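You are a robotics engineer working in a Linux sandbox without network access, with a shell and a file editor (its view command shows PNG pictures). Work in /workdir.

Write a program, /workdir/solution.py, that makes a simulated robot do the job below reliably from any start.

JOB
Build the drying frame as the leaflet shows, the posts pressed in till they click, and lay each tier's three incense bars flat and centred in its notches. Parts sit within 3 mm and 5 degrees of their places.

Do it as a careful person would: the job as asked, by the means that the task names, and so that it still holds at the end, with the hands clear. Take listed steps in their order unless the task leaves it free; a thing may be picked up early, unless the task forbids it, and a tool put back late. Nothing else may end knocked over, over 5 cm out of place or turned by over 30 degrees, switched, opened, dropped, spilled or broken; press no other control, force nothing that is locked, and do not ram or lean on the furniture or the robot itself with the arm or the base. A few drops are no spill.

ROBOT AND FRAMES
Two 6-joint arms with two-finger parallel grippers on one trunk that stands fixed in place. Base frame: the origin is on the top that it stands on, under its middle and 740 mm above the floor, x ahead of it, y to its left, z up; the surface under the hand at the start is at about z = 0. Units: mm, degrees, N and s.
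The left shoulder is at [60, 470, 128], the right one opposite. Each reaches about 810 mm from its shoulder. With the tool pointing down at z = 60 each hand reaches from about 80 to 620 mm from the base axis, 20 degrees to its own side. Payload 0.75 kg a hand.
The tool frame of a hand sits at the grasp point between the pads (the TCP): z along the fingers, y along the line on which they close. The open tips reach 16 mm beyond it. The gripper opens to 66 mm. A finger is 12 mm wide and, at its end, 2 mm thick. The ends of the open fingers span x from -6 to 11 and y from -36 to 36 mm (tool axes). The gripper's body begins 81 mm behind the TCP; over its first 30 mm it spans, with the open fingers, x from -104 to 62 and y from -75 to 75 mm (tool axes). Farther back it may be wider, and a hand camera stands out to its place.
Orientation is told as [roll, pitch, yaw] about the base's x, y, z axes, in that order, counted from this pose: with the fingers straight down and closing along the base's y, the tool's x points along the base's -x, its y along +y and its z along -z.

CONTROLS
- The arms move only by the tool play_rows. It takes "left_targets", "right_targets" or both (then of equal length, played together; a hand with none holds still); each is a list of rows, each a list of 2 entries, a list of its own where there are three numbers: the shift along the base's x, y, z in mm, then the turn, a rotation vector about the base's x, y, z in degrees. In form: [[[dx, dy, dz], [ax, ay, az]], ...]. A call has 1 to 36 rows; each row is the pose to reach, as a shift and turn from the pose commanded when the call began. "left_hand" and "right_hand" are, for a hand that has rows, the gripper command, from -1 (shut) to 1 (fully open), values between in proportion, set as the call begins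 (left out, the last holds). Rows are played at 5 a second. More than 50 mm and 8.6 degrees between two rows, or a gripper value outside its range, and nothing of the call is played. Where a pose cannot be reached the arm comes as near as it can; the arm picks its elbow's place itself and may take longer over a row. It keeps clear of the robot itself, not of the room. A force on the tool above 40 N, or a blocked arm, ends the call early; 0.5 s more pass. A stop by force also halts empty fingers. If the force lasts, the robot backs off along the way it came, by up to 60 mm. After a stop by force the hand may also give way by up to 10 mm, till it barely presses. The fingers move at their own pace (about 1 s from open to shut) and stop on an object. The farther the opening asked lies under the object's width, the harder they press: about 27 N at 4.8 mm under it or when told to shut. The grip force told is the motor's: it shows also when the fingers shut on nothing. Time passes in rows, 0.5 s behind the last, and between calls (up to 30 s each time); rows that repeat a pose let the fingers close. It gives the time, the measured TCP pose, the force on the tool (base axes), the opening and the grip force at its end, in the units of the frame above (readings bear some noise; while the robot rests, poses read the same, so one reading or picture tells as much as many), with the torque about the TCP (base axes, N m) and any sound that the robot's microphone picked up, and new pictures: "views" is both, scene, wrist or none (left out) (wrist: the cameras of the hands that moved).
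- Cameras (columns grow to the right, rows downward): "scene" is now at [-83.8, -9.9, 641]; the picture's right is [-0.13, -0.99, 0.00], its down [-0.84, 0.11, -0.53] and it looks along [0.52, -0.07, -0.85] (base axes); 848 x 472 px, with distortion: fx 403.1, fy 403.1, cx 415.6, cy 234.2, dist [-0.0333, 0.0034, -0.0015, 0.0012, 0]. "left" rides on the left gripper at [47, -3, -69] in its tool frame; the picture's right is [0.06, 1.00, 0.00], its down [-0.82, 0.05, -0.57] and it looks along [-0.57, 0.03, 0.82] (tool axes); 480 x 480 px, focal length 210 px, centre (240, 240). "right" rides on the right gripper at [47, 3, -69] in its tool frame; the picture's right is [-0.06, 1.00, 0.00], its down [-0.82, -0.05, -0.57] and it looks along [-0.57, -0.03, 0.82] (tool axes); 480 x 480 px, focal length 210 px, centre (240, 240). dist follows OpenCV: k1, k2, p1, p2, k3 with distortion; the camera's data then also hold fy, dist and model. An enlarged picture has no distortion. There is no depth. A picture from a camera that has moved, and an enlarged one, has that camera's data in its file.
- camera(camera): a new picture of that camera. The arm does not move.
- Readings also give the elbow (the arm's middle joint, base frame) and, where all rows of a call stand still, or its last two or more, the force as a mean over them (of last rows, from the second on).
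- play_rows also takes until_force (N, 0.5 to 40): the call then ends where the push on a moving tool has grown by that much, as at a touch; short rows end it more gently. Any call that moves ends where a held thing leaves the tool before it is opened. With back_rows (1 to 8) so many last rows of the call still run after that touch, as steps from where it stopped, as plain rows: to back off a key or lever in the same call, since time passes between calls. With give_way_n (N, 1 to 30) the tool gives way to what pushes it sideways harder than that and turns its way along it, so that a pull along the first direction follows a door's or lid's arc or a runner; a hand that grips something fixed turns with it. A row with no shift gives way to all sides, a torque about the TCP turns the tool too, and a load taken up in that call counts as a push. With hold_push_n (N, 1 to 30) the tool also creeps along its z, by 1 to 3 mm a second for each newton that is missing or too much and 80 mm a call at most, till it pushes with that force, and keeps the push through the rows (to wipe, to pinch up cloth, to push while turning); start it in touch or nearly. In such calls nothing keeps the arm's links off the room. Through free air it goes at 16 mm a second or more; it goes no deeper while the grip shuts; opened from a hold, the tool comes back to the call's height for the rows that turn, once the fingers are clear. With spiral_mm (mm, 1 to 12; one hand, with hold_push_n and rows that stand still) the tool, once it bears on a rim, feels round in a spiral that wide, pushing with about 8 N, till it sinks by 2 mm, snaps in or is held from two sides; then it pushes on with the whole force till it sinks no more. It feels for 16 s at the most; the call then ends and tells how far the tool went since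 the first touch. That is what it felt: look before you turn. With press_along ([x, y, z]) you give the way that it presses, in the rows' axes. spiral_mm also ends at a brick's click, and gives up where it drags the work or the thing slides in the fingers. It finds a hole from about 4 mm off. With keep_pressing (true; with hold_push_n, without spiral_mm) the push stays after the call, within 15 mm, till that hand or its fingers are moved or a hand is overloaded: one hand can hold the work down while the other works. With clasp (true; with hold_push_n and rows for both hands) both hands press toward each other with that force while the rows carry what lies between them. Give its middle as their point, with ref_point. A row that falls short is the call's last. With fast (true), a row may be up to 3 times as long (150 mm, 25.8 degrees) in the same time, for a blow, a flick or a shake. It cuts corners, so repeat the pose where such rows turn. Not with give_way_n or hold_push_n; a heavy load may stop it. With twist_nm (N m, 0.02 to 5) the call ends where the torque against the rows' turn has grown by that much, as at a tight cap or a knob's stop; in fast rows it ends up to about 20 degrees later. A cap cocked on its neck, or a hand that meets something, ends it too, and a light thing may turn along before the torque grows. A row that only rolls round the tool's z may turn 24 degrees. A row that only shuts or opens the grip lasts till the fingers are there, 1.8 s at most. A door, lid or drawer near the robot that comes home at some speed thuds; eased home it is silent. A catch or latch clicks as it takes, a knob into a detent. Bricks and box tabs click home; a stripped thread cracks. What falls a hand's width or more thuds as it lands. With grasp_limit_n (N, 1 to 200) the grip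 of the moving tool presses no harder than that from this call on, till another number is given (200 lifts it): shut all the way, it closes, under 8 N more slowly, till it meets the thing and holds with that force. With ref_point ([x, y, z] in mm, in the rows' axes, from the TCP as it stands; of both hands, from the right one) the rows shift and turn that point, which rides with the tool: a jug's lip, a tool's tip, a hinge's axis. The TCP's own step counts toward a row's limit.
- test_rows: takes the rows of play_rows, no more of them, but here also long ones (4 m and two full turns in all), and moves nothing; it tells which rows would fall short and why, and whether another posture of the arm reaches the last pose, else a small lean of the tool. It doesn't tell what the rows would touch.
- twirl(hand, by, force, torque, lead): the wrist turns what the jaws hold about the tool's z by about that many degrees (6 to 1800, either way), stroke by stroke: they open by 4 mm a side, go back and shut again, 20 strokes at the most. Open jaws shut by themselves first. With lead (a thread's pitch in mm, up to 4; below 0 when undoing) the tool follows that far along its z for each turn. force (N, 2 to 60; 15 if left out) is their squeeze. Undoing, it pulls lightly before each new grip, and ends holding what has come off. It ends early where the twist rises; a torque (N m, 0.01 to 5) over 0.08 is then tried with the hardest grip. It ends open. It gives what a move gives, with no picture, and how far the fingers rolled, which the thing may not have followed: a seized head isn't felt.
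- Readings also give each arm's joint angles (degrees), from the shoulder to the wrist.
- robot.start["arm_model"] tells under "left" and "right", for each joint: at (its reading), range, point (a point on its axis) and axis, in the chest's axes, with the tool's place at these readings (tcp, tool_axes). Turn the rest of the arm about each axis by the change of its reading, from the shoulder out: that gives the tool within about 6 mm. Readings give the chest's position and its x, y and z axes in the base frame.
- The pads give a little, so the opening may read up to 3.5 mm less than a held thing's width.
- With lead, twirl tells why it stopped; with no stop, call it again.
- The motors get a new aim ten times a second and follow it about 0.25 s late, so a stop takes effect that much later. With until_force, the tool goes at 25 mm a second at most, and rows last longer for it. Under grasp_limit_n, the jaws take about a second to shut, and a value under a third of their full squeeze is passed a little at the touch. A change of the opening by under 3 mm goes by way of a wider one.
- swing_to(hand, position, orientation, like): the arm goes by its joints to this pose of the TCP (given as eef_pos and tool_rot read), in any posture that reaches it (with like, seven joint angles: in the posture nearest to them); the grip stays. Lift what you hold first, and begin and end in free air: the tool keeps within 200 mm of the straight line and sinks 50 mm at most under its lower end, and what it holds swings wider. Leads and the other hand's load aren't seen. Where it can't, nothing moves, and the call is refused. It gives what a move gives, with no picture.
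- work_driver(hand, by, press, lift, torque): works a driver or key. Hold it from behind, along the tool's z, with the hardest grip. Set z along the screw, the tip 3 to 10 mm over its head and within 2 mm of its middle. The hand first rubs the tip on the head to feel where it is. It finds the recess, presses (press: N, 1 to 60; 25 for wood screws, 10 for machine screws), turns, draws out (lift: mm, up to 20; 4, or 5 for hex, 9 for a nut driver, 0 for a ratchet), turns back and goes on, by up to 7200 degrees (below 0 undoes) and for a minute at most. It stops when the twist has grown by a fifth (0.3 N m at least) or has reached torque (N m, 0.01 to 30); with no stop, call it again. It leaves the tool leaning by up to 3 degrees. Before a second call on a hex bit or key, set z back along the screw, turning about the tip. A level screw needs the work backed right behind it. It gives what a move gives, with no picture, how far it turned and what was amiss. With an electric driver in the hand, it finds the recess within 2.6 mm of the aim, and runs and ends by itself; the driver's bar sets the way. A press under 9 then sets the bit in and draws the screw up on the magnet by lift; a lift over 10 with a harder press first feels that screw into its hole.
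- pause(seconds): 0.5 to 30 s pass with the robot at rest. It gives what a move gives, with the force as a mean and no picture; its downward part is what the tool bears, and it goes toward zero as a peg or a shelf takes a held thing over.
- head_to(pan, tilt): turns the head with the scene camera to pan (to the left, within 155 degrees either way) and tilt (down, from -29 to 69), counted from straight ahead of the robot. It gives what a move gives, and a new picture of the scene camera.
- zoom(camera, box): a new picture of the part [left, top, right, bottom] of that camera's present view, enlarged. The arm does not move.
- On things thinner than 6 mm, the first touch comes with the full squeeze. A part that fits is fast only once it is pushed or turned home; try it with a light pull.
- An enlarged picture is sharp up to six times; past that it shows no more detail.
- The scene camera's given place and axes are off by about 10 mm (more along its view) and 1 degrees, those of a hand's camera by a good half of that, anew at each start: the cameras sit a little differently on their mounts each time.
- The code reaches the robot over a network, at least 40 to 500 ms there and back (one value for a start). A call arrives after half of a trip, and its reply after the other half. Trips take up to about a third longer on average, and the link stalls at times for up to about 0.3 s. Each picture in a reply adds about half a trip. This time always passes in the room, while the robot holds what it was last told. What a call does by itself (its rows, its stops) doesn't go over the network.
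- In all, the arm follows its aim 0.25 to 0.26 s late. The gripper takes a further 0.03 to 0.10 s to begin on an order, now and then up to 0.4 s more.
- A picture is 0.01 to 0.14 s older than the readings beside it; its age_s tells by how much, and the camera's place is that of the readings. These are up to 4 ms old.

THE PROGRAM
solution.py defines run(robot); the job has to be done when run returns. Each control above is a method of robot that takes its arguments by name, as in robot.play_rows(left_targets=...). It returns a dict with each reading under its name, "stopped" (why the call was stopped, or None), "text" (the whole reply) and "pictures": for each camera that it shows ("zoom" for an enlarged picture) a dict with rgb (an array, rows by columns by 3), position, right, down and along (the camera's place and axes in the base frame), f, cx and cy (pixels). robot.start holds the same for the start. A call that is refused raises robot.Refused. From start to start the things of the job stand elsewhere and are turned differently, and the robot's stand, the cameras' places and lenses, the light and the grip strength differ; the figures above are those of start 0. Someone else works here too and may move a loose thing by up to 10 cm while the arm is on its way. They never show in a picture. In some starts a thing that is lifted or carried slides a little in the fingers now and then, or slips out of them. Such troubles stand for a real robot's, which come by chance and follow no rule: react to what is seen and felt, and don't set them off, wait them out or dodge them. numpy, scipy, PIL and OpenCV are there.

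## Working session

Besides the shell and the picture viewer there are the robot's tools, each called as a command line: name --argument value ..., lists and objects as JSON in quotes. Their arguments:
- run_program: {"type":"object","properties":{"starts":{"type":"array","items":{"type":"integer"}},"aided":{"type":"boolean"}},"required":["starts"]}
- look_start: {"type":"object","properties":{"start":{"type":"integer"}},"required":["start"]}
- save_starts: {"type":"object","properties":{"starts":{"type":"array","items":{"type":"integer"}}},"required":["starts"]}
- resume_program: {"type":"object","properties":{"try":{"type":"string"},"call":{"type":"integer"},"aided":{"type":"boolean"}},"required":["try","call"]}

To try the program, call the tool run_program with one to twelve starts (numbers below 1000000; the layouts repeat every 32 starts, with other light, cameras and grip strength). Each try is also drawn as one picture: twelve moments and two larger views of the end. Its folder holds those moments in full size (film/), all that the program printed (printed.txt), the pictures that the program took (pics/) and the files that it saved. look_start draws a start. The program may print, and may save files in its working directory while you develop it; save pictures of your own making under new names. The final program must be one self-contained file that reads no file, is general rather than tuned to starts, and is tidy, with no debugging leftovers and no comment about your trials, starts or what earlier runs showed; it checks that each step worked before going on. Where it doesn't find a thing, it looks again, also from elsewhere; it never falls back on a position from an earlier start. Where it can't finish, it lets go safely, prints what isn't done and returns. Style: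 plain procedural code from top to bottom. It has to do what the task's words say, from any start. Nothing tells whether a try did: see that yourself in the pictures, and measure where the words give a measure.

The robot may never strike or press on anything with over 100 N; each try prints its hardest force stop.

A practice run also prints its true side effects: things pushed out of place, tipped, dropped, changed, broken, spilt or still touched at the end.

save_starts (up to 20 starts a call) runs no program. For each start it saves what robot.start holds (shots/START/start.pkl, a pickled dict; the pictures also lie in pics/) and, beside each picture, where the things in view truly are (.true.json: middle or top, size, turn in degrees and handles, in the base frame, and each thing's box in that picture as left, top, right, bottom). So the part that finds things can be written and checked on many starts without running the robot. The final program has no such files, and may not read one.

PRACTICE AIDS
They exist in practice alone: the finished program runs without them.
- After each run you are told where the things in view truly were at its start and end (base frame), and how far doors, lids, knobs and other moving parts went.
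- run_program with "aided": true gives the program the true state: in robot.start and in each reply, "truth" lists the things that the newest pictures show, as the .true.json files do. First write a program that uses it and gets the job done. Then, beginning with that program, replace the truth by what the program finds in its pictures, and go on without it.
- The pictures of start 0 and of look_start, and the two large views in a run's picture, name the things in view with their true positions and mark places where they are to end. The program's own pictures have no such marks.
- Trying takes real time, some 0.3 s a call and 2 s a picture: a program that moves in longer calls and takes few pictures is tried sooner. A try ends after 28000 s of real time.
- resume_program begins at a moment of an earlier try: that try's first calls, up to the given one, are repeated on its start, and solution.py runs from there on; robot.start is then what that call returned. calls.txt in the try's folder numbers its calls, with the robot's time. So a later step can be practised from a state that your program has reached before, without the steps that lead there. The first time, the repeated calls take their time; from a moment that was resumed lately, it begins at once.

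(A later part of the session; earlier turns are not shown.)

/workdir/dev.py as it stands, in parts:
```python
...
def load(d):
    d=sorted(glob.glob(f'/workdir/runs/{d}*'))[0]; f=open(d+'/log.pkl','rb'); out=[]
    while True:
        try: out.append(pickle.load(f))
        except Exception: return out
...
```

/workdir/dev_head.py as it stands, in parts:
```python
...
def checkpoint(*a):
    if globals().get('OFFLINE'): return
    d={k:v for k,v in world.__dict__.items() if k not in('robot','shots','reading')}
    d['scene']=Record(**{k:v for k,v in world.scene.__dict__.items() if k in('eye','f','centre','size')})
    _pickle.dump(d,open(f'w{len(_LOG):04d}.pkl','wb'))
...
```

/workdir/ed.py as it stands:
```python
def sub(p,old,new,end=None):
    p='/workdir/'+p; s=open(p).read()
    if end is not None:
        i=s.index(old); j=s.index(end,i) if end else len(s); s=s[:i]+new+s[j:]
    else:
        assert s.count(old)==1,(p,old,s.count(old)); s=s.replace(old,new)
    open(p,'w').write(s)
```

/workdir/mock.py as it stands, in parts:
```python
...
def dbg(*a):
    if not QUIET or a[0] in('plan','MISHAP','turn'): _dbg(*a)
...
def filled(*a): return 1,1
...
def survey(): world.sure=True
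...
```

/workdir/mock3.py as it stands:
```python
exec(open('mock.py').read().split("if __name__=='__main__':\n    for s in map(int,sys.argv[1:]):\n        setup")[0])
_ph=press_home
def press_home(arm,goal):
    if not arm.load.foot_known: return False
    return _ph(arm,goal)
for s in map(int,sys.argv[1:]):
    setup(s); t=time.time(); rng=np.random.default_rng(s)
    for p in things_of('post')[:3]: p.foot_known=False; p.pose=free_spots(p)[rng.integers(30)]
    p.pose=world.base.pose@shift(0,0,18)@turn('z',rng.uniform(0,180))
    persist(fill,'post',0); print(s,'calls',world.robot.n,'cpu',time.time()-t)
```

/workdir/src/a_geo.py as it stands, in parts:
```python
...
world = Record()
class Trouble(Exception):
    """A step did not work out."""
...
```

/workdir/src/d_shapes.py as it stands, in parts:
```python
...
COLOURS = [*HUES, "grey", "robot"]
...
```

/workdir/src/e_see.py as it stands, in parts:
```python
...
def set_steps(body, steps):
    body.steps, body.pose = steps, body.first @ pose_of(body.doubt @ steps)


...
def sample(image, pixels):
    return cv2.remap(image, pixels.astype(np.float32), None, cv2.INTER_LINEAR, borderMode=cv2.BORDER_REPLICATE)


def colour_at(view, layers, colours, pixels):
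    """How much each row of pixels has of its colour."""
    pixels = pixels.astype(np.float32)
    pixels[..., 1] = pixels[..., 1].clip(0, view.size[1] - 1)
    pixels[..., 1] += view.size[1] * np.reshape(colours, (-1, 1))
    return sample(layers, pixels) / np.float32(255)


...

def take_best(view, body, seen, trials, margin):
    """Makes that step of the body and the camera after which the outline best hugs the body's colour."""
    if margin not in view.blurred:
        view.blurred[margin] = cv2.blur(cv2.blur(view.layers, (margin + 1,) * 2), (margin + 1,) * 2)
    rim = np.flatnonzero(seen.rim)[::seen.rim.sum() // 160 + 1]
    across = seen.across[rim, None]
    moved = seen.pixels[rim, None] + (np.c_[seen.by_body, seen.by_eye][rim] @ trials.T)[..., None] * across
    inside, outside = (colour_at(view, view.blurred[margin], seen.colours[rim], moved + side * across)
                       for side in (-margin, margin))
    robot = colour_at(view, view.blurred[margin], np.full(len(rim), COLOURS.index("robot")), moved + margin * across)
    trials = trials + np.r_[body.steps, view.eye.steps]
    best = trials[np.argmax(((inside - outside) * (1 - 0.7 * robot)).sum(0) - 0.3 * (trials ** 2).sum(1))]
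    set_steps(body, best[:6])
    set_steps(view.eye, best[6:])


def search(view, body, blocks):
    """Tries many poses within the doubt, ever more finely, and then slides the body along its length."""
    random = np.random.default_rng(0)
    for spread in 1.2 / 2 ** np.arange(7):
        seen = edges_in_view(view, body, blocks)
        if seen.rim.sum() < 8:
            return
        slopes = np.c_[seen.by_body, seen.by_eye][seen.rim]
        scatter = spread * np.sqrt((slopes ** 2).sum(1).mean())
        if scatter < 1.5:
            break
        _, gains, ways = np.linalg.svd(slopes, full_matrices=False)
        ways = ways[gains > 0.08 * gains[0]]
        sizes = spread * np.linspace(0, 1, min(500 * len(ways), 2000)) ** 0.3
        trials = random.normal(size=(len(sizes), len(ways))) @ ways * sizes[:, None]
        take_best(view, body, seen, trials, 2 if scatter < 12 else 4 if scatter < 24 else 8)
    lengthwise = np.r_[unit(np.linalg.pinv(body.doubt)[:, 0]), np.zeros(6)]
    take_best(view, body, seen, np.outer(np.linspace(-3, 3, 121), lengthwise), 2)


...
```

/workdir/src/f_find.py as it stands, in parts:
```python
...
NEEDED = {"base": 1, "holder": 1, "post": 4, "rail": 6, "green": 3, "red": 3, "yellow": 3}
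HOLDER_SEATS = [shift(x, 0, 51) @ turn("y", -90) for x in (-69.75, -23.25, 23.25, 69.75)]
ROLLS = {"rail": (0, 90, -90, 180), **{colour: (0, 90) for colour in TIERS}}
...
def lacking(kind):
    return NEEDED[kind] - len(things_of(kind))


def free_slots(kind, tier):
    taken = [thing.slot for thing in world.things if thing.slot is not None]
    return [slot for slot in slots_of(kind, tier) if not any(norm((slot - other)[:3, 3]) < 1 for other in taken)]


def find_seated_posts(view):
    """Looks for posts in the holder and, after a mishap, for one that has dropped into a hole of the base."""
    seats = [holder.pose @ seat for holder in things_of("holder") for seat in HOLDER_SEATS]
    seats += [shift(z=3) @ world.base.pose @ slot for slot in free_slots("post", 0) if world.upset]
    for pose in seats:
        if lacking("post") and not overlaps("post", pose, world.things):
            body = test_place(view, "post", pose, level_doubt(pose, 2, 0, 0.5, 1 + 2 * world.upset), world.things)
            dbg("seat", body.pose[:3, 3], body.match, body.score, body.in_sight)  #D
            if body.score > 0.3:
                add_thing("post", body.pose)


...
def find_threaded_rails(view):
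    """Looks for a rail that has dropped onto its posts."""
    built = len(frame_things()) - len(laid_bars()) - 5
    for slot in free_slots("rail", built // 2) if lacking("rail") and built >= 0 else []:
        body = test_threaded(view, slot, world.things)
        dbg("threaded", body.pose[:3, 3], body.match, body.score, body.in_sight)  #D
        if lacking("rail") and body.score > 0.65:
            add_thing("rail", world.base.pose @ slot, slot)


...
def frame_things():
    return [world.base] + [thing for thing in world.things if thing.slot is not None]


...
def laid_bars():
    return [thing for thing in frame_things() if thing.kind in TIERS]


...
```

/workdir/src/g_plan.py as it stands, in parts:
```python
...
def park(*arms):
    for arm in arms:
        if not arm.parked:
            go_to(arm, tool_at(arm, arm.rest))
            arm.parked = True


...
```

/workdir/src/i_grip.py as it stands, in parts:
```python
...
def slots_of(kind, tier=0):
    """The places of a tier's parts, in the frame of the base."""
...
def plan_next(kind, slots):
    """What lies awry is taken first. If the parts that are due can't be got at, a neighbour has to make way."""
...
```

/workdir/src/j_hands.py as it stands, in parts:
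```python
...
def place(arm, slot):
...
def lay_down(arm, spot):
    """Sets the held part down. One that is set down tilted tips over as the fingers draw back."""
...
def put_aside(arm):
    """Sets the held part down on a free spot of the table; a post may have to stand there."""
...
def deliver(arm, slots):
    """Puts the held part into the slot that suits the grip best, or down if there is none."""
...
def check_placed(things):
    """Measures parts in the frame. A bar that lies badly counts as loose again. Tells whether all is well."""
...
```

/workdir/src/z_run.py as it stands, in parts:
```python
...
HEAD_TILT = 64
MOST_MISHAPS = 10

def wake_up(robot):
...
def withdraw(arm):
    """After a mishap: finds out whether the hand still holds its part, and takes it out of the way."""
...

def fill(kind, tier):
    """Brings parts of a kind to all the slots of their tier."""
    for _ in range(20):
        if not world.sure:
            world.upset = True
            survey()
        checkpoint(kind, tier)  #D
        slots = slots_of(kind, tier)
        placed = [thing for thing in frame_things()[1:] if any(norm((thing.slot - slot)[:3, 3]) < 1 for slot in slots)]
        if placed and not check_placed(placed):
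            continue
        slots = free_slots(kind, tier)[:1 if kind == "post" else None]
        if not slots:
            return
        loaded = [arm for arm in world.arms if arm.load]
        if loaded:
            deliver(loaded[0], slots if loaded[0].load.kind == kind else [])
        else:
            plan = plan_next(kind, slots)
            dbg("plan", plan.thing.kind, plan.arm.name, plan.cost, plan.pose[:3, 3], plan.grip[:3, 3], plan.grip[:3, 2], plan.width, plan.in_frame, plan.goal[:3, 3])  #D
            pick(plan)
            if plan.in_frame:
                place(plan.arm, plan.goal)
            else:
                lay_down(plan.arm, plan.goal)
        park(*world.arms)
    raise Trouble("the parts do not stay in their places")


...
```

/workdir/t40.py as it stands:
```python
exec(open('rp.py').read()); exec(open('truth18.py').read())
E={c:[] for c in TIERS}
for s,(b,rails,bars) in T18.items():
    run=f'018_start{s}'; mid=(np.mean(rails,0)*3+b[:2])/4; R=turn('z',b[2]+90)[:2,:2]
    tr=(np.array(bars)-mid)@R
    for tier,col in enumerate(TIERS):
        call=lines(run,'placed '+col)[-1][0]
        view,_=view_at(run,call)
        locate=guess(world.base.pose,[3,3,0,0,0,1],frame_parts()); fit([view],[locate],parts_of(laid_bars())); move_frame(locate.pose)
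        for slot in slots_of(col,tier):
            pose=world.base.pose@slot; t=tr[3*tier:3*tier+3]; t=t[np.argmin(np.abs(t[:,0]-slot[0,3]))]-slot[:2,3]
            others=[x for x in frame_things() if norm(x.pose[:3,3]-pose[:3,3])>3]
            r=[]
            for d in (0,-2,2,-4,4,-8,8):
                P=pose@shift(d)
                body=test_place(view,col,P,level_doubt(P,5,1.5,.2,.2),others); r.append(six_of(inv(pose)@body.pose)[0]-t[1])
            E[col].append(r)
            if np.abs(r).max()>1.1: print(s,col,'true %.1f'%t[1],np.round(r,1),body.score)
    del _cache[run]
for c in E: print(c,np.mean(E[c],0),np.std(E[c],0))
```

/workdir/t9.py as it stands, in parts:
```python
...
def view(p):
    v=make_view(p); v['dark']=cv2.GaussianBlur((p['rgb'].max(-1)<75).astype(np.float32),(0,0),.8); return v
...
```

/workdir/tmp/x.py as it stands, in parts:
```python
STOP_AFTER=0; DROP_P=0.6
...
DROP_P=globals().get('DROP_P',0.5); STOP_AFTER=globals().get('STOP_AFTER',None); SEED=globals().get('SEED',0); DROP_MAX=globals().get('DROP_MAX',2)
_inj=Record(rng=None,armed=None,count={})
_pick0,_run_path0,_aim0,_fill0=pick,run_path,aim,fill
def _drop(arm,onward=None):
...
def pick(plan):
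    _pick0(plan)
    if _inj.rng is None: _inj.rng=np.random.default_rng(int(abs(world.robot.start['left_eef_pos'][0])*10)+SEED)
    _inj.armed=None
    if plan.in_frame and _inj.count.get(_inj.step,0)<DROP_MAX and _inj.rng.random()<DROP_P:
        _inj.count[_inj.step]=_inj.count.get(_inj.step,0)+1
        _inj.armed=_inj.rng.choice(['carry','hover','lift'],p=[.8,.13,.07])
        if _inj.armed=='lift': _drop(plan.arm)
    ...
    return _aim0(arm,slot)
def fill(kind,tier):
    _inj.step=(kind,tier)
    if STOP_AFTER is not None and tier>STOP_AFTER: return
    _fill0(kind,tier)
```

```bash
cd /workdir && python3 - <<'EOF'
from ed import sub
sub('src/e_see.py','def take_best(view, body, seen, trials, margin):','''def take_best(view, body, seen, trials, margin, by_contrast=False):
    """Makes that step of the body and the camera after which the outline best hugs the body's colour."""
    if margin not in view.blurred:
        view.blurred[margin] = cv2.blur(cv2.blur(view.layers, (margin + 1,) * 2), (margin + 1,) * 2)
    rim = np.flatnonzero(seen.rim)[::seen.rim.sum() // 160 + 1]
    layers, colours, out = view.blurred[margin], seen.colours[rim], margin * seen.across[rim, None]
    moved = seen.pixels[rim, None] + (np.c_[seen.by_body, seen.by_eye][rim] @ trials.T)[..., None] * out / margin
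    inside, outside = colour_at(view, layers, colours, moved - out), colour_at(view, layers, colours, moved + out)
    robot = colour_at(view, layers, np.full(len(rim), COLOURS.index("robot")), moved + out)
    merit = inside - outside
    if by_contrast:
        step = norm(sample(view.contrast, moved + out) - sample(view.contrast, moved - out), axis=2)
        merit += inside * np.minimum(step / 25, 1)
    trials = trials + np.r_[body.steps, view.eye.steps]
    best = trials[np.argmax((merit * (1 - 0.7 * robot)).sum(0) - 0.3 * (trials ** 2).sum(1))]
    set_steps(body, best[:6])
    set_steps(view.eye, best[6:])


''','def search(')
sub('src/e_see.py','lengthwise), 2)','lengthwise), 2, by_contrast=True)')
EOF
time python3 t40.py | tail -32
```

```text
6 red true 0.5 [-1.4 -1.4 -1.4 -1.5 -1.4 -1.5  7.5] 0.7787626835245882
6 yellow true 0.0 [-1.  -1.1 -1.  -1.1 -1.  -1.2 -0.7] 0.9345794392523364
green [-0.01 -0.26  0.09 -0.36  0.14 -0.43  0.19] [0.37 0.39 0.39 0.39 0.41 0.35 0.43]
red [-0.18 -0.2  -0.17 -0.21 -0.17 -0.23  0.28] [0.41 0.41 0.4  0.41 0.4  0.42 1.65]
yellow [-0.06 -0.08 -0.01 -0.13  0.01 -0.26  0.22] [0.46 0.48 0.47 0.47 0.46 0.44 0.45]
real	1m18.266s
user	2m23.253s
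sys	0m0.569s
```

```bash
cd /workdir && python3 - <<'EOF'
from ed import sub
sub('src/z_run.py','def fill(kind, tier):','''def advance():
    """Checks the uppermost parts of the frame and moves one more part. Tells whether the frame is finished."""
    if not world.sure:
        world.upset = True
        survey()
    checkpoint()  #D
    begun = [step for step in STEPS if placed_in(*step)]
    if begun and not check_placed(placed_in(*begun[-1])):
        return False
    if not steps_left():
        return True
    kind, tier = steps_left()[0]
    slots = free_slots(kind, tier)[:1 if kind == "post" else None]
    loaded = [arm for arm in world.arms if arm.load]
    if loaded:
        deliver(loaded[0], slots if loaded[0].load.kind == kind else [])
    else:
        plan = plan_next(kind, slots)
        dbg("plan", plan.thing.kind, plan.arm.name, plan.cost, plan.pose[:3, 3], plan.grip[:3, 3], plan.grip[:3, 2], plan.width, plan.in_frame, plan.goal[:3, 3])  #D
        pick(plan)
        if plan.in_frame:
            place(plan.arm, plan.goal)
        else:
            lay_down(plan.arm, plan.goal)
    park(*world.arms)
    return False


def persist(step):
    """Does a step; after each mishap it takes the hands away and tries again."""
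    for world.mishaps in range(MOST_MISHAPS + 1):
        try:
            for arm in world.arms if world.mishaps else []:
                withdraw(arm)
            return step()
        except (Trouble, world.robot.Refused) as trouble:
            print("Mishap:", trouble)
            world.sure = False
            dbg("MISHAP", trouble)  #D
    raise Trouble("too many mishaps in a row")


def let_go_safely():
    for arm in world.arms:
        if arm.load:
            put_aside(arm)
        park(arm)


def run(robot):
    wake_up(robot)
    try:
        persist(get_bearings)
        for _ in range(MOST_MOVES):
            if persist(advance):
                print("The frame is built and filled.")
                return
        raise Trouble("the parts do not stay in their places")
    except Trouble as trouble:
        left = [STEPS[step] for step in steps_left()] or ["the last check"]
        print(f"Giving up: {trouble}. Not done: {', '.join(left)}.")
    try:
        persist(let_go_safely)
    except Trouble:
        print("The hands could not be taken clear.")
''','')
sub('src/z_run.py','MOST_MISHAPS = 10','MOST_MISHAPS, MOST_MOVES = 8, 60')
sub('src/f_find.py','def free_slots(kind, tier):','''def sits_in(thing, slot):
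    return thing.slot is not None and norm((thing.slot - slot)[:3, 3]) < 1


def placed_in(kind, tier):
    return [thing for thing in world.things for slot in slots_of(kind, tier) if sits_in(thing, slot)]


def free_slots(kind, tier):
    return [slot for slot in slots_of(kind, tier) if not any(sits_in(thing, slot) for thing in world.things)]


def steps_left():
    return [step for step in STEPS if free_slots(*step)]


''','def find_seated_posts')
sub('src/f_find.py','''    built = len(frame_things()) - len(laid_bars()) - 5
    for slot in free_slots("rail", built // 2) if lacking("rail") and built >= 0 else []:
''','''    due = [slot for kind, tier in steps_left()[:1] if kind == "rail" for slot in free_slots(kind, tier)]
    for slot in due if lacking("rail") else []:
''')
sub('src/f_find.py','HOLDER_SEATS = ','''STEPS = {("post", 0): "the posts",
         ("rail", 0): "the lowest rails", ("green", 0): "the green bars",
         ("rail", 1): "the middle rails", ("red", 1): "the red bars",
         ("rail", 2): "the top rails", ("yellow", 2): "the yellow bars"}
HOLDER_SEATS = ''')
s=open('inject.py').read()
s=s.replace("_fill0=pick,run_path,aim,fill","_adv0=pick,run_path,aim,advance").replace("_aim0,_fill0=","_aim0,_adv0=")
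s=s[:s.index('def fill(')]+'''def advance():
    _inj.step=(steps_left() or [None])[0]
    if _inj.step and STOP_AFTER is not None and _inj.step[1]>STOP_AFTER: return True
    return _adv0()
'''
s=s.replace("_inj.rng.random()<DROP_P:","_inj.rng.random()<(DROP_P(*_inj.step) if callable(DROP_P) else DROP_P):")
open('inject.py','w').write(s)
sub('mock3.py',"persist(fill,'post',0);","[persist(advance) for _ in range(7)];")
EOF
head -4 inject.py; python3 mock.py 3 | tail -2; python3 mock3.py 0 | tail -2; (echo "DROP_MAX=1; SEED=1; DROP_P=lambda kind,tier: 0.5 if kind=='post' else 0 if tier==0 else 0.5"; cat inject.py) > tmp/x.py; python3 build.py dev tmp/x.py
```

```text
# ---- practice only: lets parts fall on purpose
DROP_P=globals().get('DROP_P',0.5); STOP_AFTER=globals().get('STOP_AFTER',None); SEED=globals().get('SEED',0); DROP_MAX=globals().get('DROP_MAX',2)
_inj=Record(rng=None,armed=None,count={})
_pick0,_run_path0,_aim0,_adv0=pick,run_path,aim,advance
The frame is built and filled.
3 calls 323 cpu 45.90781283378601
[0 358.2] plan post left 0.43 [405.78 295.24  63.  ] [50.69  0.   -6.49] [-0.97  0.    0.26] 36.00 True [-63.  60.  52.]
0 calls 132 cpu 24.347209930419922
```

run_program --starts '[4,5,6,7,9]' --aided true

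```text
start 4: the program ran to its end; ended at 575 s after 211 calls; force stops 0; side effects: none; picture: runs/021_start4/film.png
truly, at the start (base frame, mm): drying frame base middle [416.0, -33.0, 12.0], turned -87.0 degrees; notched rail middle [419.0, 108.0, 14.0], turned 0.0 degrees; notched rail middle [381.0, -186.0, 14.0], turned -2.0 degrees; fresh pine bar middle [65.0, 154.0, 6.0], turned -58.0 degrees; fresh pine bar middle [223.0, 164.0, 6.0], turned -73.0 degrees; fresh pine bar middle [289.0, 149.0, 6.0], turned -91.0 degrees; notched rail middle [410.0, 152.0, 14.0], turned 0.0 degrees; notched rail middle [110.0, -178.0, 14.0], turned 66.0 degrees; fresh rose bar middle [155.0, 7.0, 6.0], turned -83.0 degrees; fresh rose bar middle [245.0, -54.0, 6.0], turned -91.0 degrees; fresh rose bar middle [276.0, -32.0, 6.0], turned -90.0 degrees; notched rail middle [416.0, 208.0, 14.0], turned 178.0 degrees; notched rail middle [414.0, -274.0, 14.0], turned -172.0 degrees; fresh sandalwood bar middle [193.0, -267.0, 6.0], turned -102.0 degrees; fresh sandalwood bar middle [294.0, -352.0, 6.0], turned -82.0 degrees; fresh sandalwood bar middle [473.0, -387.0, 6.0], turned -177.0 degrees
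truly, at the end (base frame, mm): drying frame base middle [416.0, -33.0, 12.0], turned -87.0 degrees; notched rail middle [419.0, 108.0, 14.0], turned 0.0 degrees; notched rail middle [381.0, -186.0, 14.0], turned -2.0 degrees; fresh pine bar middle [65.0, 154.0, 6.0], turned -58.0 degrees; fresh pine bar middle [223.0, 164.0, 6.0], turned -73.0 degrees; fresh pine bar middle [209.0, 3.0, 6.0], turned -90.0 degrees; notched rail middle [410.0, 152.0, 14.0], turned 0.0 degrees; notched rail middle [110.0, -178.0, 14.0], turned 66.0 degrees; fresh rose bar middle [155.0, 7.0, 6.0], turned -83.0 degrees; fresh rose bar middle [245.0, -54.0, 6.0], turned -91.0 degrees; fresh rose bar middle [276.0, -32.0, 6.0], turned -90.0 degrees; notched rail middle [131.0, 201.0, 14.0], turned -60.0 degrees; notched rail middle [414.0, -274.0, 14.0], turned -172.0 degrees; fresh sandalwood bar middle [193.0, -267.0, 6.0], turned -102.0 degrees; fresh sandalwood bar middle [294.0, -352.0, 6.0], turned -82.0 degrees; fresh sandalwood bar middle [473.0, -387.0, 6.0], turned -177.0 degrees
Mishap: the post has slipped out
Mishap: no way to bring a post to its place
Mishap: no way to bring a post to its place
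Mishap: no way to bring a post to its place
Mishap: no way to bring a post to its place
Mishap: no way to bring a post to its place
Mishap: no way to bring a post to its place
Mishap: no way to bring a post to its place
Mishap: no way to bring a post to its place
Mishap: no way to bring a post to its place
Giving up: too many mishaps in a row. Not done: the posts, the lowest rails, the green bars, the middle rails, the red bars, the top rails, the yellow bars.

start 5: the program ran to its end; ended at 448 s after 174 calls; force stops 0; side effects: dryer post1 is still touched; picture: runs/021_start5/film.png
truly, at the start (base frame, mm): drying frame base middle [420.0, -52.0, 12.0], turned -86.0 degrees; notched rail middle [428.0, 86.0, 14.0], turned -5.0 degrees; notched rail middle [379.0, -191.0, 14.0], turned 1.0 degrees; fresh pine bar middle [243.0, 41.0, 6.0], turned -89.0 degrees; fresh pine bar middle [181.0, 220.0, 6.0], turned -89.0 degrees; fresh pine bar middle [287.0, 155.0, 6.0], turned -90.0 degrees; notched rail middle [389.0, 143.0, 14.0], turned 1.0 degrees; notched rail middle [503.0, -264.0, 14.0], turned -23.0 degrees; fresh rose bar middle [173.0, 2.0, 6.0], turned -70.0 degrees; fresh rose bar middle [65.0, 194.0, 6.0], turned -104.0 degrees; fresh rose bar middle [295.0, -36.0, 6.0], turned -89.0 degrees; notched rail middle [396.0, 358.0, 14.0], turned -176.0 degrees; notched rail middle [295.0, -409.0, 14.0], turned 155.0 degrees; fresh sandalwood bar middle [186.0, -234.0, 6.0], turned -88.0 degrees; fresh sandalwood bar middle [243.0, -240.0, 6.0], turned -79.0 degrees; fresh sandalwood bar middle [77.0, -133.0, 6.0], turned 92.0 degrees
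truly, at the end (base frame, mm): drying frame base middle [419.0, -52.0, 12.0], turned -86.0 degrees; notched rail middle [429.0, 86.0, 14.0], turned -5.0 degrees; notched rail middle [379.0, -191.0, 14.0], turned 1.0 degrees; fresh pine bar middle [243.0, 41.0, 6.0], turned -89.0 degrees; fresh pine bar middle [181.0, 220.0, 6.0], turned -89.0 degrees; fresh pine bar middle [287.0, 155.0, 6.0], turned -90.0 degrees; notched rail middle [388.0, 143.0, 14.0], turned 1.0 degrees; notched rail middle [503.0, -264.0, 14.0], turned -23.0 degrees; fresh rose bar middle [173.0, 2.0, 6.0], turned -70.0 degrees; fresh rose bar middle [65.0, 194.0, 6.0], turned -104.0 degrees; fresh rose bar middle [295.0, -36.0, 6.0], turned -89.0 degrees; notched rail middle [396.0, 358.0, 14.0], turned -176.0 degrees; notched rail middle [295.0, -409.0, 14.0], turned 155.0 degrees; fresh sandalwood bar middle [186.0, -234.0, 6.0], turned -88.0 degrees; fresh sandalwood bar middle [243.0, -240.0, 6.0], turned -79.0 degrees; fresh sandalwood bar middle [77.0, -133.0, 6.0], turned 92.0 degrees
Mishap: the post has slipped out
Mishap: the post does not click with this end down
Mishap: there is no spot to put the post down
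Mishap: there is no spot to put the post down
Mishap: there is no spot to put the post down
Mishap: there is no spot to put the post down
Mishap: there is no spot to put the post down
Mishap: there is no spot to put the post down
Mishap: there is no spot to put the post down
Giving up: too many mishaps in a row. Not done: the posts, the lowest rails, the green bars, the middle rails, the red bars, the top rails, the yellow bars.
Mishap: there is no spot to put the post down
Mishap: there is no spot to put the post down
Mishap: there is no spot to put the post down
Mishap: there is no spot to put the post down
Mishap: there is no spot to put the post down
Mishap: there is no spot to put the post down
Mishap: there is no spot to put the post down
Mishap: there is no spot to put the post down
Mishap: there is no spot to put the post down
The hands could not be taken clear.

start 6: the program ran to its end; ended at 3496 s after 1157 calls; force stops 0; side effects: none; picture: runs/021_start6/film.png
truly, at the start (base frame, mm): drying frame base middle [420.0, -48.0, 12.0], turned -81.0 degrees; notched rail middle [395.0, 143.0, 14.0], turned -17.0 degrees; notched rail middle [412.0, -222.0, 14.0], turned -1.0 degrees; fresh pine bar middle [120.0, 110.0, 6.0], turned -104.0 degrees; fresh pine bar middle [217.0, 153.0, 6.0], turned 67.0 degrees; fresh pine bar middle [286.0, 177.0, 6.0], turned -87.0 degrees; notched rail middle [635.0, 306.0, 14.0], turned 100.0 degrees; notched rail middle [497.0, -344.0, 14.0], turned -93.0 degrees; fresh rose bar middle [199.0, -61.0, 6.0], turned -90.0 degrees; fresh rose bar middle [237.0, -31.0, 6.0], turned -91.0 degrees; fresh rose bar middle [280.0, -60.0, 6.0], turned -88.0 degrees; notched rail middle [422.0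, 242.0, 14.0], turned 7.0 degrees; notched rail middle [397.0, -327.0, 14.0], turned 92.0 degrees; fresh sandalwood bar middle [192.0, -281.0, 6.0], turned 94.0 degrees; fresh sandalwood bar middle [237.0, -222.0, 6.0], turned -91.0 degrees; fresh sandalwood bar middle [277.0, -275.0, 6.0], turned 92.0 degrees
truly, at the end (base frame, mm): drying frame base middle [421.0, -48.0, 12.0], turned -81.0 degrees; notched rail middle [412.0, 11.0, 66.0], turned -171.0 degrees; notched rail middle [432.0, -107.0, 38.0], turned -171.0 degrees; fresh pine bar middle [422.0, -47.0, 45.0], turned -81.0 degrees; fresh pine bar middle [390.0, -52.0, 45.0], turned 99.0 degrees; fresh pine bar middle [456.0, -43.0, 45.0], turned 99.0 degrees; notched rail middle [412.0, 11.0, 94.0], turned -171.0 degrees; notched rail middle [431.0, -107.0, 66.0], turned 9.0 degrees; fresh rose bar middle [421.0, -48.0, 73.0], turned 99.0 degrees; fresh rose bar middle [456.0, -42.0, 73.0], turned 99.0 degrees; fresh rose bar middle [388.0, -54.0, 73.0], turned -81.0 degrees; notched rail middle [431.0, -107.0, 94.0], turned -171.0 degrees; notched rail middle [412.0, 11.0, 38.0], turned -171.0 degrees; fresh sandalwood bar middle [389.0, -53.0, 101.0], turned 99.0 degrees; fresh sandalwood bar middle [421.0, -47.0, 101.0], turned 99.0 degrees; fresh sandalwood bar middle [456.0, -42.0, 101.0], turned 99.0 degrees
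Mishap: the post has slipped out
Mishap: the post is not where it was
Mishap: the post is not where it was
Mishap: the post has slipped out
Mishap: the post is not where it was
Mishap: the rail is not where it was
Mishap: the rail has slipped out
Mishap: the red has slipped out
Mishap: the rail has slipped out
Mishap: the yellow has slipped out
The frame is built and filled.

start 7: the program ran to its end; ended at 2301 s after 779 calls; force stops 0; side effects: none; picture: runs/021_start7/film.png
truly, at the start (base frame, mm): drying frame base middle [379.0, -57.0, 12.0], turned -88.0 degrees; notched rail middle [407.0, 415.0, 14.0], turned -63.0 degrees; notched rail middle [360.0, -190.0, 14.0], turned 0.0 degrees; fresh pine bar middle [48.0, 229.0, 6.0], turned 16.0 degrees; fresh pine bar middle [192.0, 212.0, 6.0], turned -90.0 degrees; fresh pine bar middle [245.0, 177.0, 6.0], turned 99.0 degrees; notched rail middle [363.0, 151.0, 14.0], turned 21.0 degrees; notched rail middle [302.0, -331.0, 14.0], turned -91.0 degrees; fresh rose bar middle [103.0, -71.0, 6.0], turned -109.0 degrees; fresh rose bar middle [181.0, -37.0, 6.0], turned -95.0 degrees; fresh rose bar middle [230.0, -71.0, 6.0], turned -85.0 degrees; notched rail middle [269.0, 366.0, 14.0], turned -5.0 degrees; notched rail middle [528.0, -328.0, 14.0], turned -153.0 degrees; fresh sandalwood bar middle [103.0, -267.0, 6.0], turned 51.0 degrees; fresh sandalwood bar middle [195.0, -275.0, 6.0], turned -87.0 degrees; fresh sandalwood bar middle [364.0, -345.0, 6.0], turned 108.0 degrees
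truly, at the end (base frame, mm): drying frame base middle [379.0, -58.0, 12.0], turned -88.0 degrees; notched rail middle [381.0, -118.0, 66.0], turned 2.0 degrees; notched rail middle [377.0, 2.0, 94.0], turned 2.0 degrees; fresh pine bar middle [345.0, -59.0, 45.0], turned -87.0 degrees; fresh pine bar middle [380.0, -58.0, 45.0], turned 92.0 degrees; fresh pine bar middle [414.0, -57.0, 45.0], turned -88.0 degrees; notched rail middle [377.0, 2.0, 66.0], turned 2.0 degrees; notched rail middle [382.0, -118.0, 38.0], turned -178.0 degrees; fresh rose bar middle [345.0, -57.0, 73.0], turned 92.0 degrees; fresh rose bar middle [379.0, -59.0, 73.0], turned 92.0 degrees; fresh rose bar middle [413.0, -56.0, 73.0], turned -88.0 degrees; notched rail middle [377.0, 2.0, 38.0], turned -178.0 degrees; notched rail middle [381.0, -118.0, 94.0], turned -178.0 degrees; fresh sandalwood bar middle [414.0, -56.0, 101.0], turned -88.0 degrees; fresh sandalwood bar middle [346.0, -60.0, 101.0], turned -88.0 degrees; fresh sandalwood bar middle [379.0, -58.0, 101.0], turned -88.0 degrees
Mishap: the post has slipped out
Mishap: the rail has slipped out
Mishap: the red has slipped out
Mishap: the yellow has slipped out
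The frame is built and filled.

start 9: the program ran to its end; ended at 1978 s after 787 calls; force stops 0; side effects: none; picture: runs/021_start9/film.png
truly, at the start (base frame, mm): drying frame base middle [422.0, -42.0, 12.0], turned -83.0 degrees; notched rail middle [410.0, 101.0, 14.0], turned -4.0 degrees; notched rail middle [415.0, -191.0, 14.0], turned -3.0 degrees; fresh pine bar middle [107.0, 241.0, 6.0], turned 104.0 degrees; fresh pine bar middle [158.0, 32.0, 6.0], turned -102.0 degrees; fresh pine bar middle [262.0, 166.0, 6.0], turned -111.0 degrees; notched rail middle [172.0, 240.0, 14.0], turned 99.0 degrees; notched rail middle [445.0, -249.0, 14.0], turned 13.0 degrees; fresh rose bar middle [96.0, -285.0, 6.0], turned -116.0 degrees; fresh rose bar middle [239.0, -125.0, 6.0], turned -83.0 degrees; fresh rose bar middle [287.0, -45.0, 6.0], turned -90.0 degrees; notched rail middle [456.0, 349.0, 14.0], turned -137.0 degrees; notched rail middle [430.0, -360.0, 14.0], turned -142.0 degrees; fresh sandalwood bar middle [181.0, -279.0, 6.0], turned -80.0 degrees; fresh sandalwood bar middle [240.0, -365.0, 6.0], turned 92.0 degrees; fresh sandalwood bar middle [295.0, -300.0, 6.0], turned -81.0 degrees
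truly, at the end (base frame, mm): drying frame base middle [421.0, -41.0, 12.0], turned -83.0 degrees; notched rail middle [414.0, 18.0, 94.0], turned 7.0 degrees; notched rail middle [428.0, -100.0, 66.0], turned 7.0 degrees; fresh pine bar middle [387.0, -45.0, 45.0], turned -83.0 degrees; fresh pine bar middle [420.0, -41.0, 45.0], turned -83.0 degrees; fresh pine bar middle [454.0, -36.0, 45.0], turned -83.0 degrees; notched rail middle [413.0, 18.0, 66.0], turned 7.0 degrees; notched rail middle [428.0, -101.0, 94.0], turned 7.0 degrees; fresh rose bar middle [419.0, -41.0, 73.0], turned 97.0 degrees; fresh rose bar middle [387.0, -45.0, 73.0], turned 97.0 degrees; fresh rose bar middle [453.0, -38.0, 73.0], turned -83.0 degrees; notched rail middle [413.0, 18.0, 38.0], turned 7.0 degrees; notched rail middle [427.0, -101.0, 38.0], turned -173.0 degrees; fresh sandalwood bar middle [422.0, -41.0, 101.0], turned 97.0 degrees; fresh sandalwood bar middle [455.0, -36.0, 101.0], turned 97.0 degrees; fresh sandalwood bar middle [387.0, -46.0, 101.0], turned -84.0 degrees
Mishap: the post has slipped out
Mishap: the rail has slipped out
Mishap: the red has slipped out
Mishap: the rail has slipped out
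Mishap: the yellow has slipped out
The frame is built and filled.
```

```bash
cd /workdir; for s in 4 5; do grep -v "\] eye\|\] settle\|\] place \|\] seat \|\] frame\|\] load\|('holder\|find frame\|placed post" runs/021_start$s/dbg.txt | sed -n '/INJECT/,$p' | cut -c1-190 | head -34; echo; done; ls runs/021_start4 | head -40 | tr '\n' ' '
```

```text
[119 334.8] INJECT post [395.12 264.76 141.45] [0.95 0.28 0.13]
[120 334.8] SOUND thud
[123 339.4] MISHAP the post has slipped out
[127 348.4] gone post [316.16 295.52  62.99] 0.00 0.88
[132 365.9] tied [0.04 0.05 1.04 0.01 0.35 0.23]
[132 365.9] two views 0 [346.12 261.52   5.82] [ 0.01 -0.12] [1.   0.98] [49. 97.] 1.02 [ 0.45 -0.19  0.16]
[133 365.9] plan post left 1.45 [309.48 301.12  62.99] [49.75  0.   -7.83] [-0.92  0.    0.38] 36.00 True [63. 60. 52.]
[136 378.2] look post [ 1.1  -0.38 -0.01 -0.47 -0.46  0.  ] [0.99] [80.] 0.99 0.88
[138 383.4] down [ 0.26 -0.31 -0.37]
[140 385.9] shut 10.80 24.70 [-0.07 -0.42 -0.32 -0.17  0.06 -0.05]
[144 394.0] aim frame [-0.06 -0.31  0.66 -0.1  -0.28  0.12] [0.93 0.96] [346. 215.] held [ 0.55  0.16 -1.01 -0.14 -0.21  0.26] [0.81 0.75] [80. 28.]
[147 398.0] aim frame [-0.27 -0.13  0.83 -0.12 -0.26  0.1 ] [0.93 0.96] [346. 203.] held [ 0.3  -0.03  0.05 -0.19  0.    0.01] [0.74 0.79] [81. 28.]
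[151 404.1] aim frame [ 0.04 -0.11  0.68 -0.08 -0.33  0.12] [0.95 0.95] [345. 181.] held [-0.1   0.03 -0.04 -0.08  0.02 -0.11] [0.78 0.8 ] [80. 30.]
[155 413.4] entered [-0.73  1.17 -2.63] [-2.2, 0.9, -2.1]
[156 415.5] seated [ 0.8  -1.23  1.8 ] [1.5, -0.6, 3.5] False
[157 415.5] SOUND snap
[157 417.3] press 3 [ 0.05 -0.38 -0.12 -0.12  0.02  0.  ] [-1.2, 2.1, 6.9] True
[163 429.7] plan green left 10.01 [292.75 143.75   5.5 ] [ 7.5  0.  12.5] [ 0.  0. -1.] 39.00 False [210.    0.    5.5]
[166 441.4] look green [-0.53 -1.37 -0.07  0.    0.    0.16] [0.97] [107.] 0.97 0.96
[169 448.1] down [ 0.77 -1.58 -0.09]
[171 451.6] shut 13.60 12.20 [ 0.1  -0.66  0.28  0.06 -0.06  0.06]
[179 470.6] plan rail left 10.03 [420.   204.11  14.  ] [20.5  0.   9. ] [ 0.  0. -1.] 46.00 False [135. 200.  14.]
[183 486.3] look rail [-0.67 -0.22  1.76  0.02 -0.01 -0.04] [0.96] [130.] 0.96 0.92
[185 491.7] down [-0.24  1.17  1.17]
[187 494.2] shut 21.10 25.10 [-0.6   0.62  1.25 -0.23 -0.08  0.08]
[195 515.5] MISHAP no way to bring a post to its place
[197 515.5] MISHAP no way to bring a post to its place
[199 515.5] MISHAP no way to bring a post to its place
[201 515.5] MISHAP no way to bring a post to its place
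[203 515.5] MISHAP no way to bring a post to its place
[205 515.5] MISHAP no way to bring a post to its place
[207 515.5] MISHAP no way to bring a post to its place
[209 515.5] MISHAP no way to bring a post to its place
[211 515.5] MISHAP no way to bring a post to its place

[90 251.7] INJECT post [403.38 117.16 168.63] [ 0.92 -0.18 -0.35]
[91 251.7] SOUND thud
[94 256.3] MISHAP the post has slipped out
[103 288.2] tied [-0.87 -0.37  0.72 -0.11 -0.16 -0.11]
[103 288.2] two views 0 [337.31 112.18  21.79] [ 0.3  -0.09] [0.96 0.9 ] [97. 98.] 0.96 [-0.03  0.61  0.48]
[104 288.2] plan post left 5.14 [337.31 112.18  21.79] [ 37.97   0.   -14.66] [-0.5   0.    0.87] 36.00 True [-63. -60.  52.]
[107 300.8] look post [-0.99 -0.99 -0.17 -0.04  0.09 -0.41] [0.86] [96.] 0.86 1.00
[109 305.8] down [ 0.09 -0.09  0.74]
[111 308.2] shut 10.70 30.80 [ 0.   -0.03  0.86  0.01 -0.09  0.09]
[116 321.6] aim frame [-1.    0.23 -0.58  0.22 -0.07 -0.09] [0.97 0.  ] [141.   8.] held [-0.21  0.1  -1.43  0.03 -0.08 -0.08] [0.87 0.96] [82. 82.]
[119 325.9] aim frame [-0.54  0.28 -1.    0.12  0.02 -0.08] [0.96 0.  ] [150.  14.] held [ 0.35  0.01 -0.3   0.02  0.2   0.01] [0.86 0.9 ] [81. 83.]
[120 330.1] entered [-0.62 -0.14  0.93] [-0.4, 0.1, 0.0]
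[121 332.1] seated [ 0.19 -0.22  1.28] [-0.2, -0.5, -0.8] False
[122 333.9] press 3 [ 0.13 -0.03 -0.03 -0.14 -0.24 -0.19] [-0.3, 0.7, 4.8] False
[123 335.7] press 5 [ 0.06  0.05 -0.05 -0.14 -0.19 -0.18] [0.6, 0.3, 7.2] False
[124 337.5] press 7 [ 0.41 -0.04 -0.15 -0.18 -0.02  0.06] [0.6, -0.3, 9.4] False
[125 342.3] press 10 [ 0.72 -0.61 -0.56 -0.17  0.24  0.4 ] [-0.2, -0.6, 12.8] False
[126 347.1] press 13 [ 0.23  0.01 -0.97  0.03  0.31  0.42] [-0.3, -0.7, 14.1] False
[127 351.9] press 16 [ 0.22  0.6  -1.59 -0.2   0.41  0.16] [-1.4, 0.2, 14.9] False
[129 356.4] MISHAP the post does not click with this end down
[134 364.6] MISHAP there is no spot to put the post down
[138 371.4] MISHAP there is no spot to put the post down
[142 377.9] MISHAP there is no spot to put the post down
[146 385.8] MISHAP there is no spot to put the post down
[150 394.0] MISHAP there is no spot to put the post down
[154 402.2] MISHAP there is no spot to put the post down
[158 410.4] MISHAP there is no spot to put the post down
[158 410.4] MISHAP there is no spot to put the post down
[160 419.7] MISHAP there is no spot to put the post down
[162 423.8] MISHAP there is no spot to put the post down
[164 427.8] MISHAP there is no spot to put the post down
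[166 431.8] MISHAP there is no spot to put the post down
[168 436.0] MISHAP there is no spot to put the post down
[170 439.8] MISHAP there is no spot to put the post down

calls.txt dbg.txt film film.png log.pkl pics printed.txt solution.py v0057_look0.jpg v0065_aim0.jpg v0065_aim1.jpg v0072_aim0.jpg v0072_aim1.jpg v0083_placed0.jpg v0086_look0.jpg v0094_aim0.jpg v0094_aim1.jpg v0099_aim0.jpg v0099_aim1.jpg v0109_placed0.jpg v0112_look0.jpg v0132_two0_0.jpg v0132_two0_1.jpg v0133_placed0.jpg v0136_look0.jpg v0144_aim0.jpg v0144_aim1.jpg v0147_aim0.jpg v0147_aim1.jpg v0151_aim0.jpg v0151_aim1.jpg v0163_placed0.jpg v0166_look0.jpg v0179_placed0.jpg v0183_look0.jpg v0195_placed0.jpg v0197_placed0.jpg v0199_placed0.jpg v0201_placed0.jpg v0203_placed0.jpg 
```

```bash
cd /workdir && grep -n "INJECT\|MISHAP\|\] look\|two views\|\] plan\|gone" runs/021_start6/dbg.txt | cut -c1-170 | sed -n '/INJECT/,$p' | head -48
```

```text
198:[143 421.7] INJECT post [401.95 197.68 140.87] [ 0.83  0.5  -0.25]
199:[147 427.1] MISHAP the post has slipped out
238:[160 470.0] two views 0 [631.08  25.89  -3.81] [ 0.04 -0.  ] [0.2 0.6] [97. 84.] 0.05 [-0.15  0.14  0.05]
240:[164 484.6] two views 0 [ 599.91 -156.72    2.35] [ 0.29 -0.  ] [0.34 0.59] [97. 98.] 0.13 [-0.09  0.08  0.04]
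248:[169 504.6] two views 0 [471.74 132.73   7.01] [-0.01 -0.13] [0.55 0.6 ] [80. 63.] 0.39 [-0.01 -0.35 -0.17]
268:[175 524.0] two views 0 [536.47  22.72  57.72] [ 0.72 -0.1 ] [0.26 0.55] [97. 20.] 0.06 [0.14 0.1  0.06]
317:[186 549.3] two views 0 [403.13 565.01  -7.55] [-0.  0.] [0.4  0.46] [96. 97.] 0.46 [-0.19 -0.15 -0.01]
319:[190 565.7] two views 0 [449.64 111.12  35.31] [-0.47 -0.02] [0.62 0.5 ] [98. 98.] 0.59 [-0.01 -0.14 -0.07]
325:[192 568.0] plan post left 4.65 [449.64 111.12  35.31] [ 37.97   0.   -14.66] [-0.5   0.    0.87] 36.00 True [-63.  60.  52.]
326:[195 578.2] look post [-0.52  4.04 -0.   -0.04  0.   -0.23] [0.24] [97.] 0.09 1.00
327:[195 578.2] MISHAP the post is not where it was
366:[206 617.0] two views 0 [634.38  25.76  -7.27] [ 0.06 -0.  ] [0.28 0.6 ] [97. 86.] 0.06 [-0.18  0.18  0.06]
374:[211 635.2] two views 0 [471.87 132.44   7.52] [-0.   -0.13] [0.51 0.7 ] [78. 57.] 0.45 [-0.06  0.29  0.05]
419:[220 657.1] two views 0 [ 601.66 -156.67    7.39] [0.27 0.02] [0.56 0.6 ] [97. 97.] 0.39 [0.21 0.16 0.1 ]
444:[228 680.6] two views 0 [436.54 564.48  -7.16] [-0. -0.] [0.39 0.45] [96. 97.] 0.32 [-0.2  -0.15 -0.01]
446:[232 698.2] two views 0 [448.02 111.09  39.4 ] [-0.51 -0.02] [0.77 0.5 ] [98. 98.] 0.66 [ 0.06 -0.49 -0.06]
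452:[234 700.5] plan post left 5.04 [448.02 111.09  39.4 ] [ 24.53   0.   -14.58] [-0.61  0.    0.79] 36.00 True [-63.  60.  52.]
453:[237 711.5] look post [-0.52  5.13  0.01 -0.14 -0.08 -0.99] [0.27] [97.] 0.13 1.00
454:[237 711.5] MISHAP the post is not where it was
499:[249 749.4] two views 0 [472.37 132.58   6.85] [-0.01 -0.15] [0.53 0.61] [77. 62.] 0.43 [-0.22  0.21  0.02]
519:[255 769.7] two views 0 [537.31  22.49  58.59] [ 0.74 -0.09] [0.27 0.91] [97. 74.] 0.08 [ 0.07 -0.06 -0.01]
521:[259 787.7] two views 0 [633.61  28.7   -2.22] [ 0.16 -0.01] [0.14 0.56] [97. 82.] 0.05 [-0.06  0.11  0.04]
547:[266 807.4] two views 0 [ 604.39 -157.2     9.96] [0.2  0.01] [0.32 0.7 ] [97. 98.] 0.18 [ 0.16 -0.05 -0.04]
572:[274 834.3] two views 0 [628.32  19.97   4.23] [-0.05  0.  ] [0.27 0.78] [97. 85.] 0.06 [0.04 0.03 0.01]
574:[278 848.9] two views 0 [514.9   15.95  73.35] [ 0.56 -0.11] [0.16 0.62] [82. 64.] 0.03 [ 0.13 -0.08 -0.02]
576:[282 865.5] two views 0 [456.45 120.21  29.3 ] [-0.5  -0.21] [0.19 0.57] [93. 97.] 0.07 [ 0.03  0.02 -0.01]
587:[287 887.5] two views 0 [640.48  37.42   6.2 ] [-0.02 -0.  ] [0.   0.76] [97. 55.] 0.03 [ 0. -0. -0.]
589:[291 902.1] two views 0 [466.79  21.33 133.78] [-0.99 -0.15] [0.43 0.67] [89. 57.] 0.04 [0.01 0.12 0.02]
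609:[297 922.3] two views 0 [392.08 565.05  -7.47] [-0.  0.] [0.39 0.45] [96. 97.] 0.45 [-0.08 -0.14 -0.03]
647:[305 950.9] two views 0 [683.69  39.68 -11.16] [0.04 0.01] [0.29 0.55] [98. 40.] 0.05 [0.12 0.29 0.15]
699:[316 985.1] two views 0 [450.96 142.61   9.65] [ 0.01 -0.  ] [0.91 0.92] [95. 65.] 0.94 [ 0.23 -0.78 -0.94]
705:[318 987.6] plan post left 16.90 [450.96 142.61   9.65] [36.9   0.   12.97] [ 0.13  0.   -0.99] 26.00 True [-63.  60.  52.]
706:[321 1003.3] look post [-2.57 -1.91 -0.25  0.06  0.18 -0.06] [1.] [53.] 1.00 0.83
712:[326 1014.6] MISHAP the post has slipped out
733:[337 1048.5] two views 0 [468.1   19.81 135.09] [-1.    0.03] [0.49 0.42] [97. 97.] 0.05 [ 0.59 -0.17 -0.02]
735:[341 1067.3] two views 0 [646.03  34.89   2.4 ] [-0.24 -0.01] [0.18 0.31] [96. 64.] 0.05 [-0.1   0.07 -0.  ]
755:[348 1086.2] two views 0 [ 619.4  -160.51   -3.74] [0.19 0.  ] [0.28 0.69] [95. 98.] 0.13 [ 0.18 -0.09 -0.05]
763:[353 1103.2] two views 0 [471.7  133.07   7.24] [-0.   -0.16] [0.57 0.63] [77. 63.] 0.45 [-0.28  0.28  0.05]
783:[359 1122.6] two views 0 [532.82  22.59  58.83] [ 0.67 -0.09] [0.25 0.55] [97. 20.] 0.06 [0.3  0.52 0.25]
833:[370 1153.9] two views 0 [628.05  19.8    4.67] [-0.05 -0.  ] [0.27 0.78] [97. 85.] 0.05 [-0.02  0.02  0.  ]
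835:[374 1167.6] two views 0 [399.07 565.11  -7.72] [-0.  0.] [0.39 0.46] [98. 97.] 0.46 [-0.17  0.05  0.04]
846:[379 1188.9] two views 0 [640.09  37.43   6.45] [-0.03  0.  ] [0.   0.78] [97. 55.] 0.03 [ 0.01 -0.01 -0.  ]
902:[389 1223.2] two views 0 [682.29  38.38  -9.38] [ 0.07 -0.  ] [0.29 0.44] [98. 41.] 0.05 [0.09 0.26 0.14]
918:[396 1243.6] two views 0 [606.42  32.58  11.87] [ 0.19 -0.02] [0.26 0.73] [96. 64.] 0.28 [0.04 0.01 0.01]
993:[411 1287.7] two views 0 [ 589.15 -164.96   19.76] [0.05 0.  ] [0.32 0.69] [96. 78.] 0.26 [-0.23  0.01 -0.03]
995:[415 1300.5] two views 0 [ 591.34 -226.32   15.02] [0.22 0.01] [0.21 0.61] [96. 98.] 0.03 [-0.06 -0.1  -0.01]
1006:[422 1329.7] two views 0 [ 620.7  -166.64    8.33] [-0.03 -0.  ] [0.24 0.76] [96. 41.] 0.12 [-0.09 -0.09 -0.04]
1008:[427 1355.3] two views 0 [ 530.56 -137.89   61.48] [ 0.81 -0.05] [0.21 0.73] [97. 59.] 0.05 [ 0.02 -0.14 -0.03]
```

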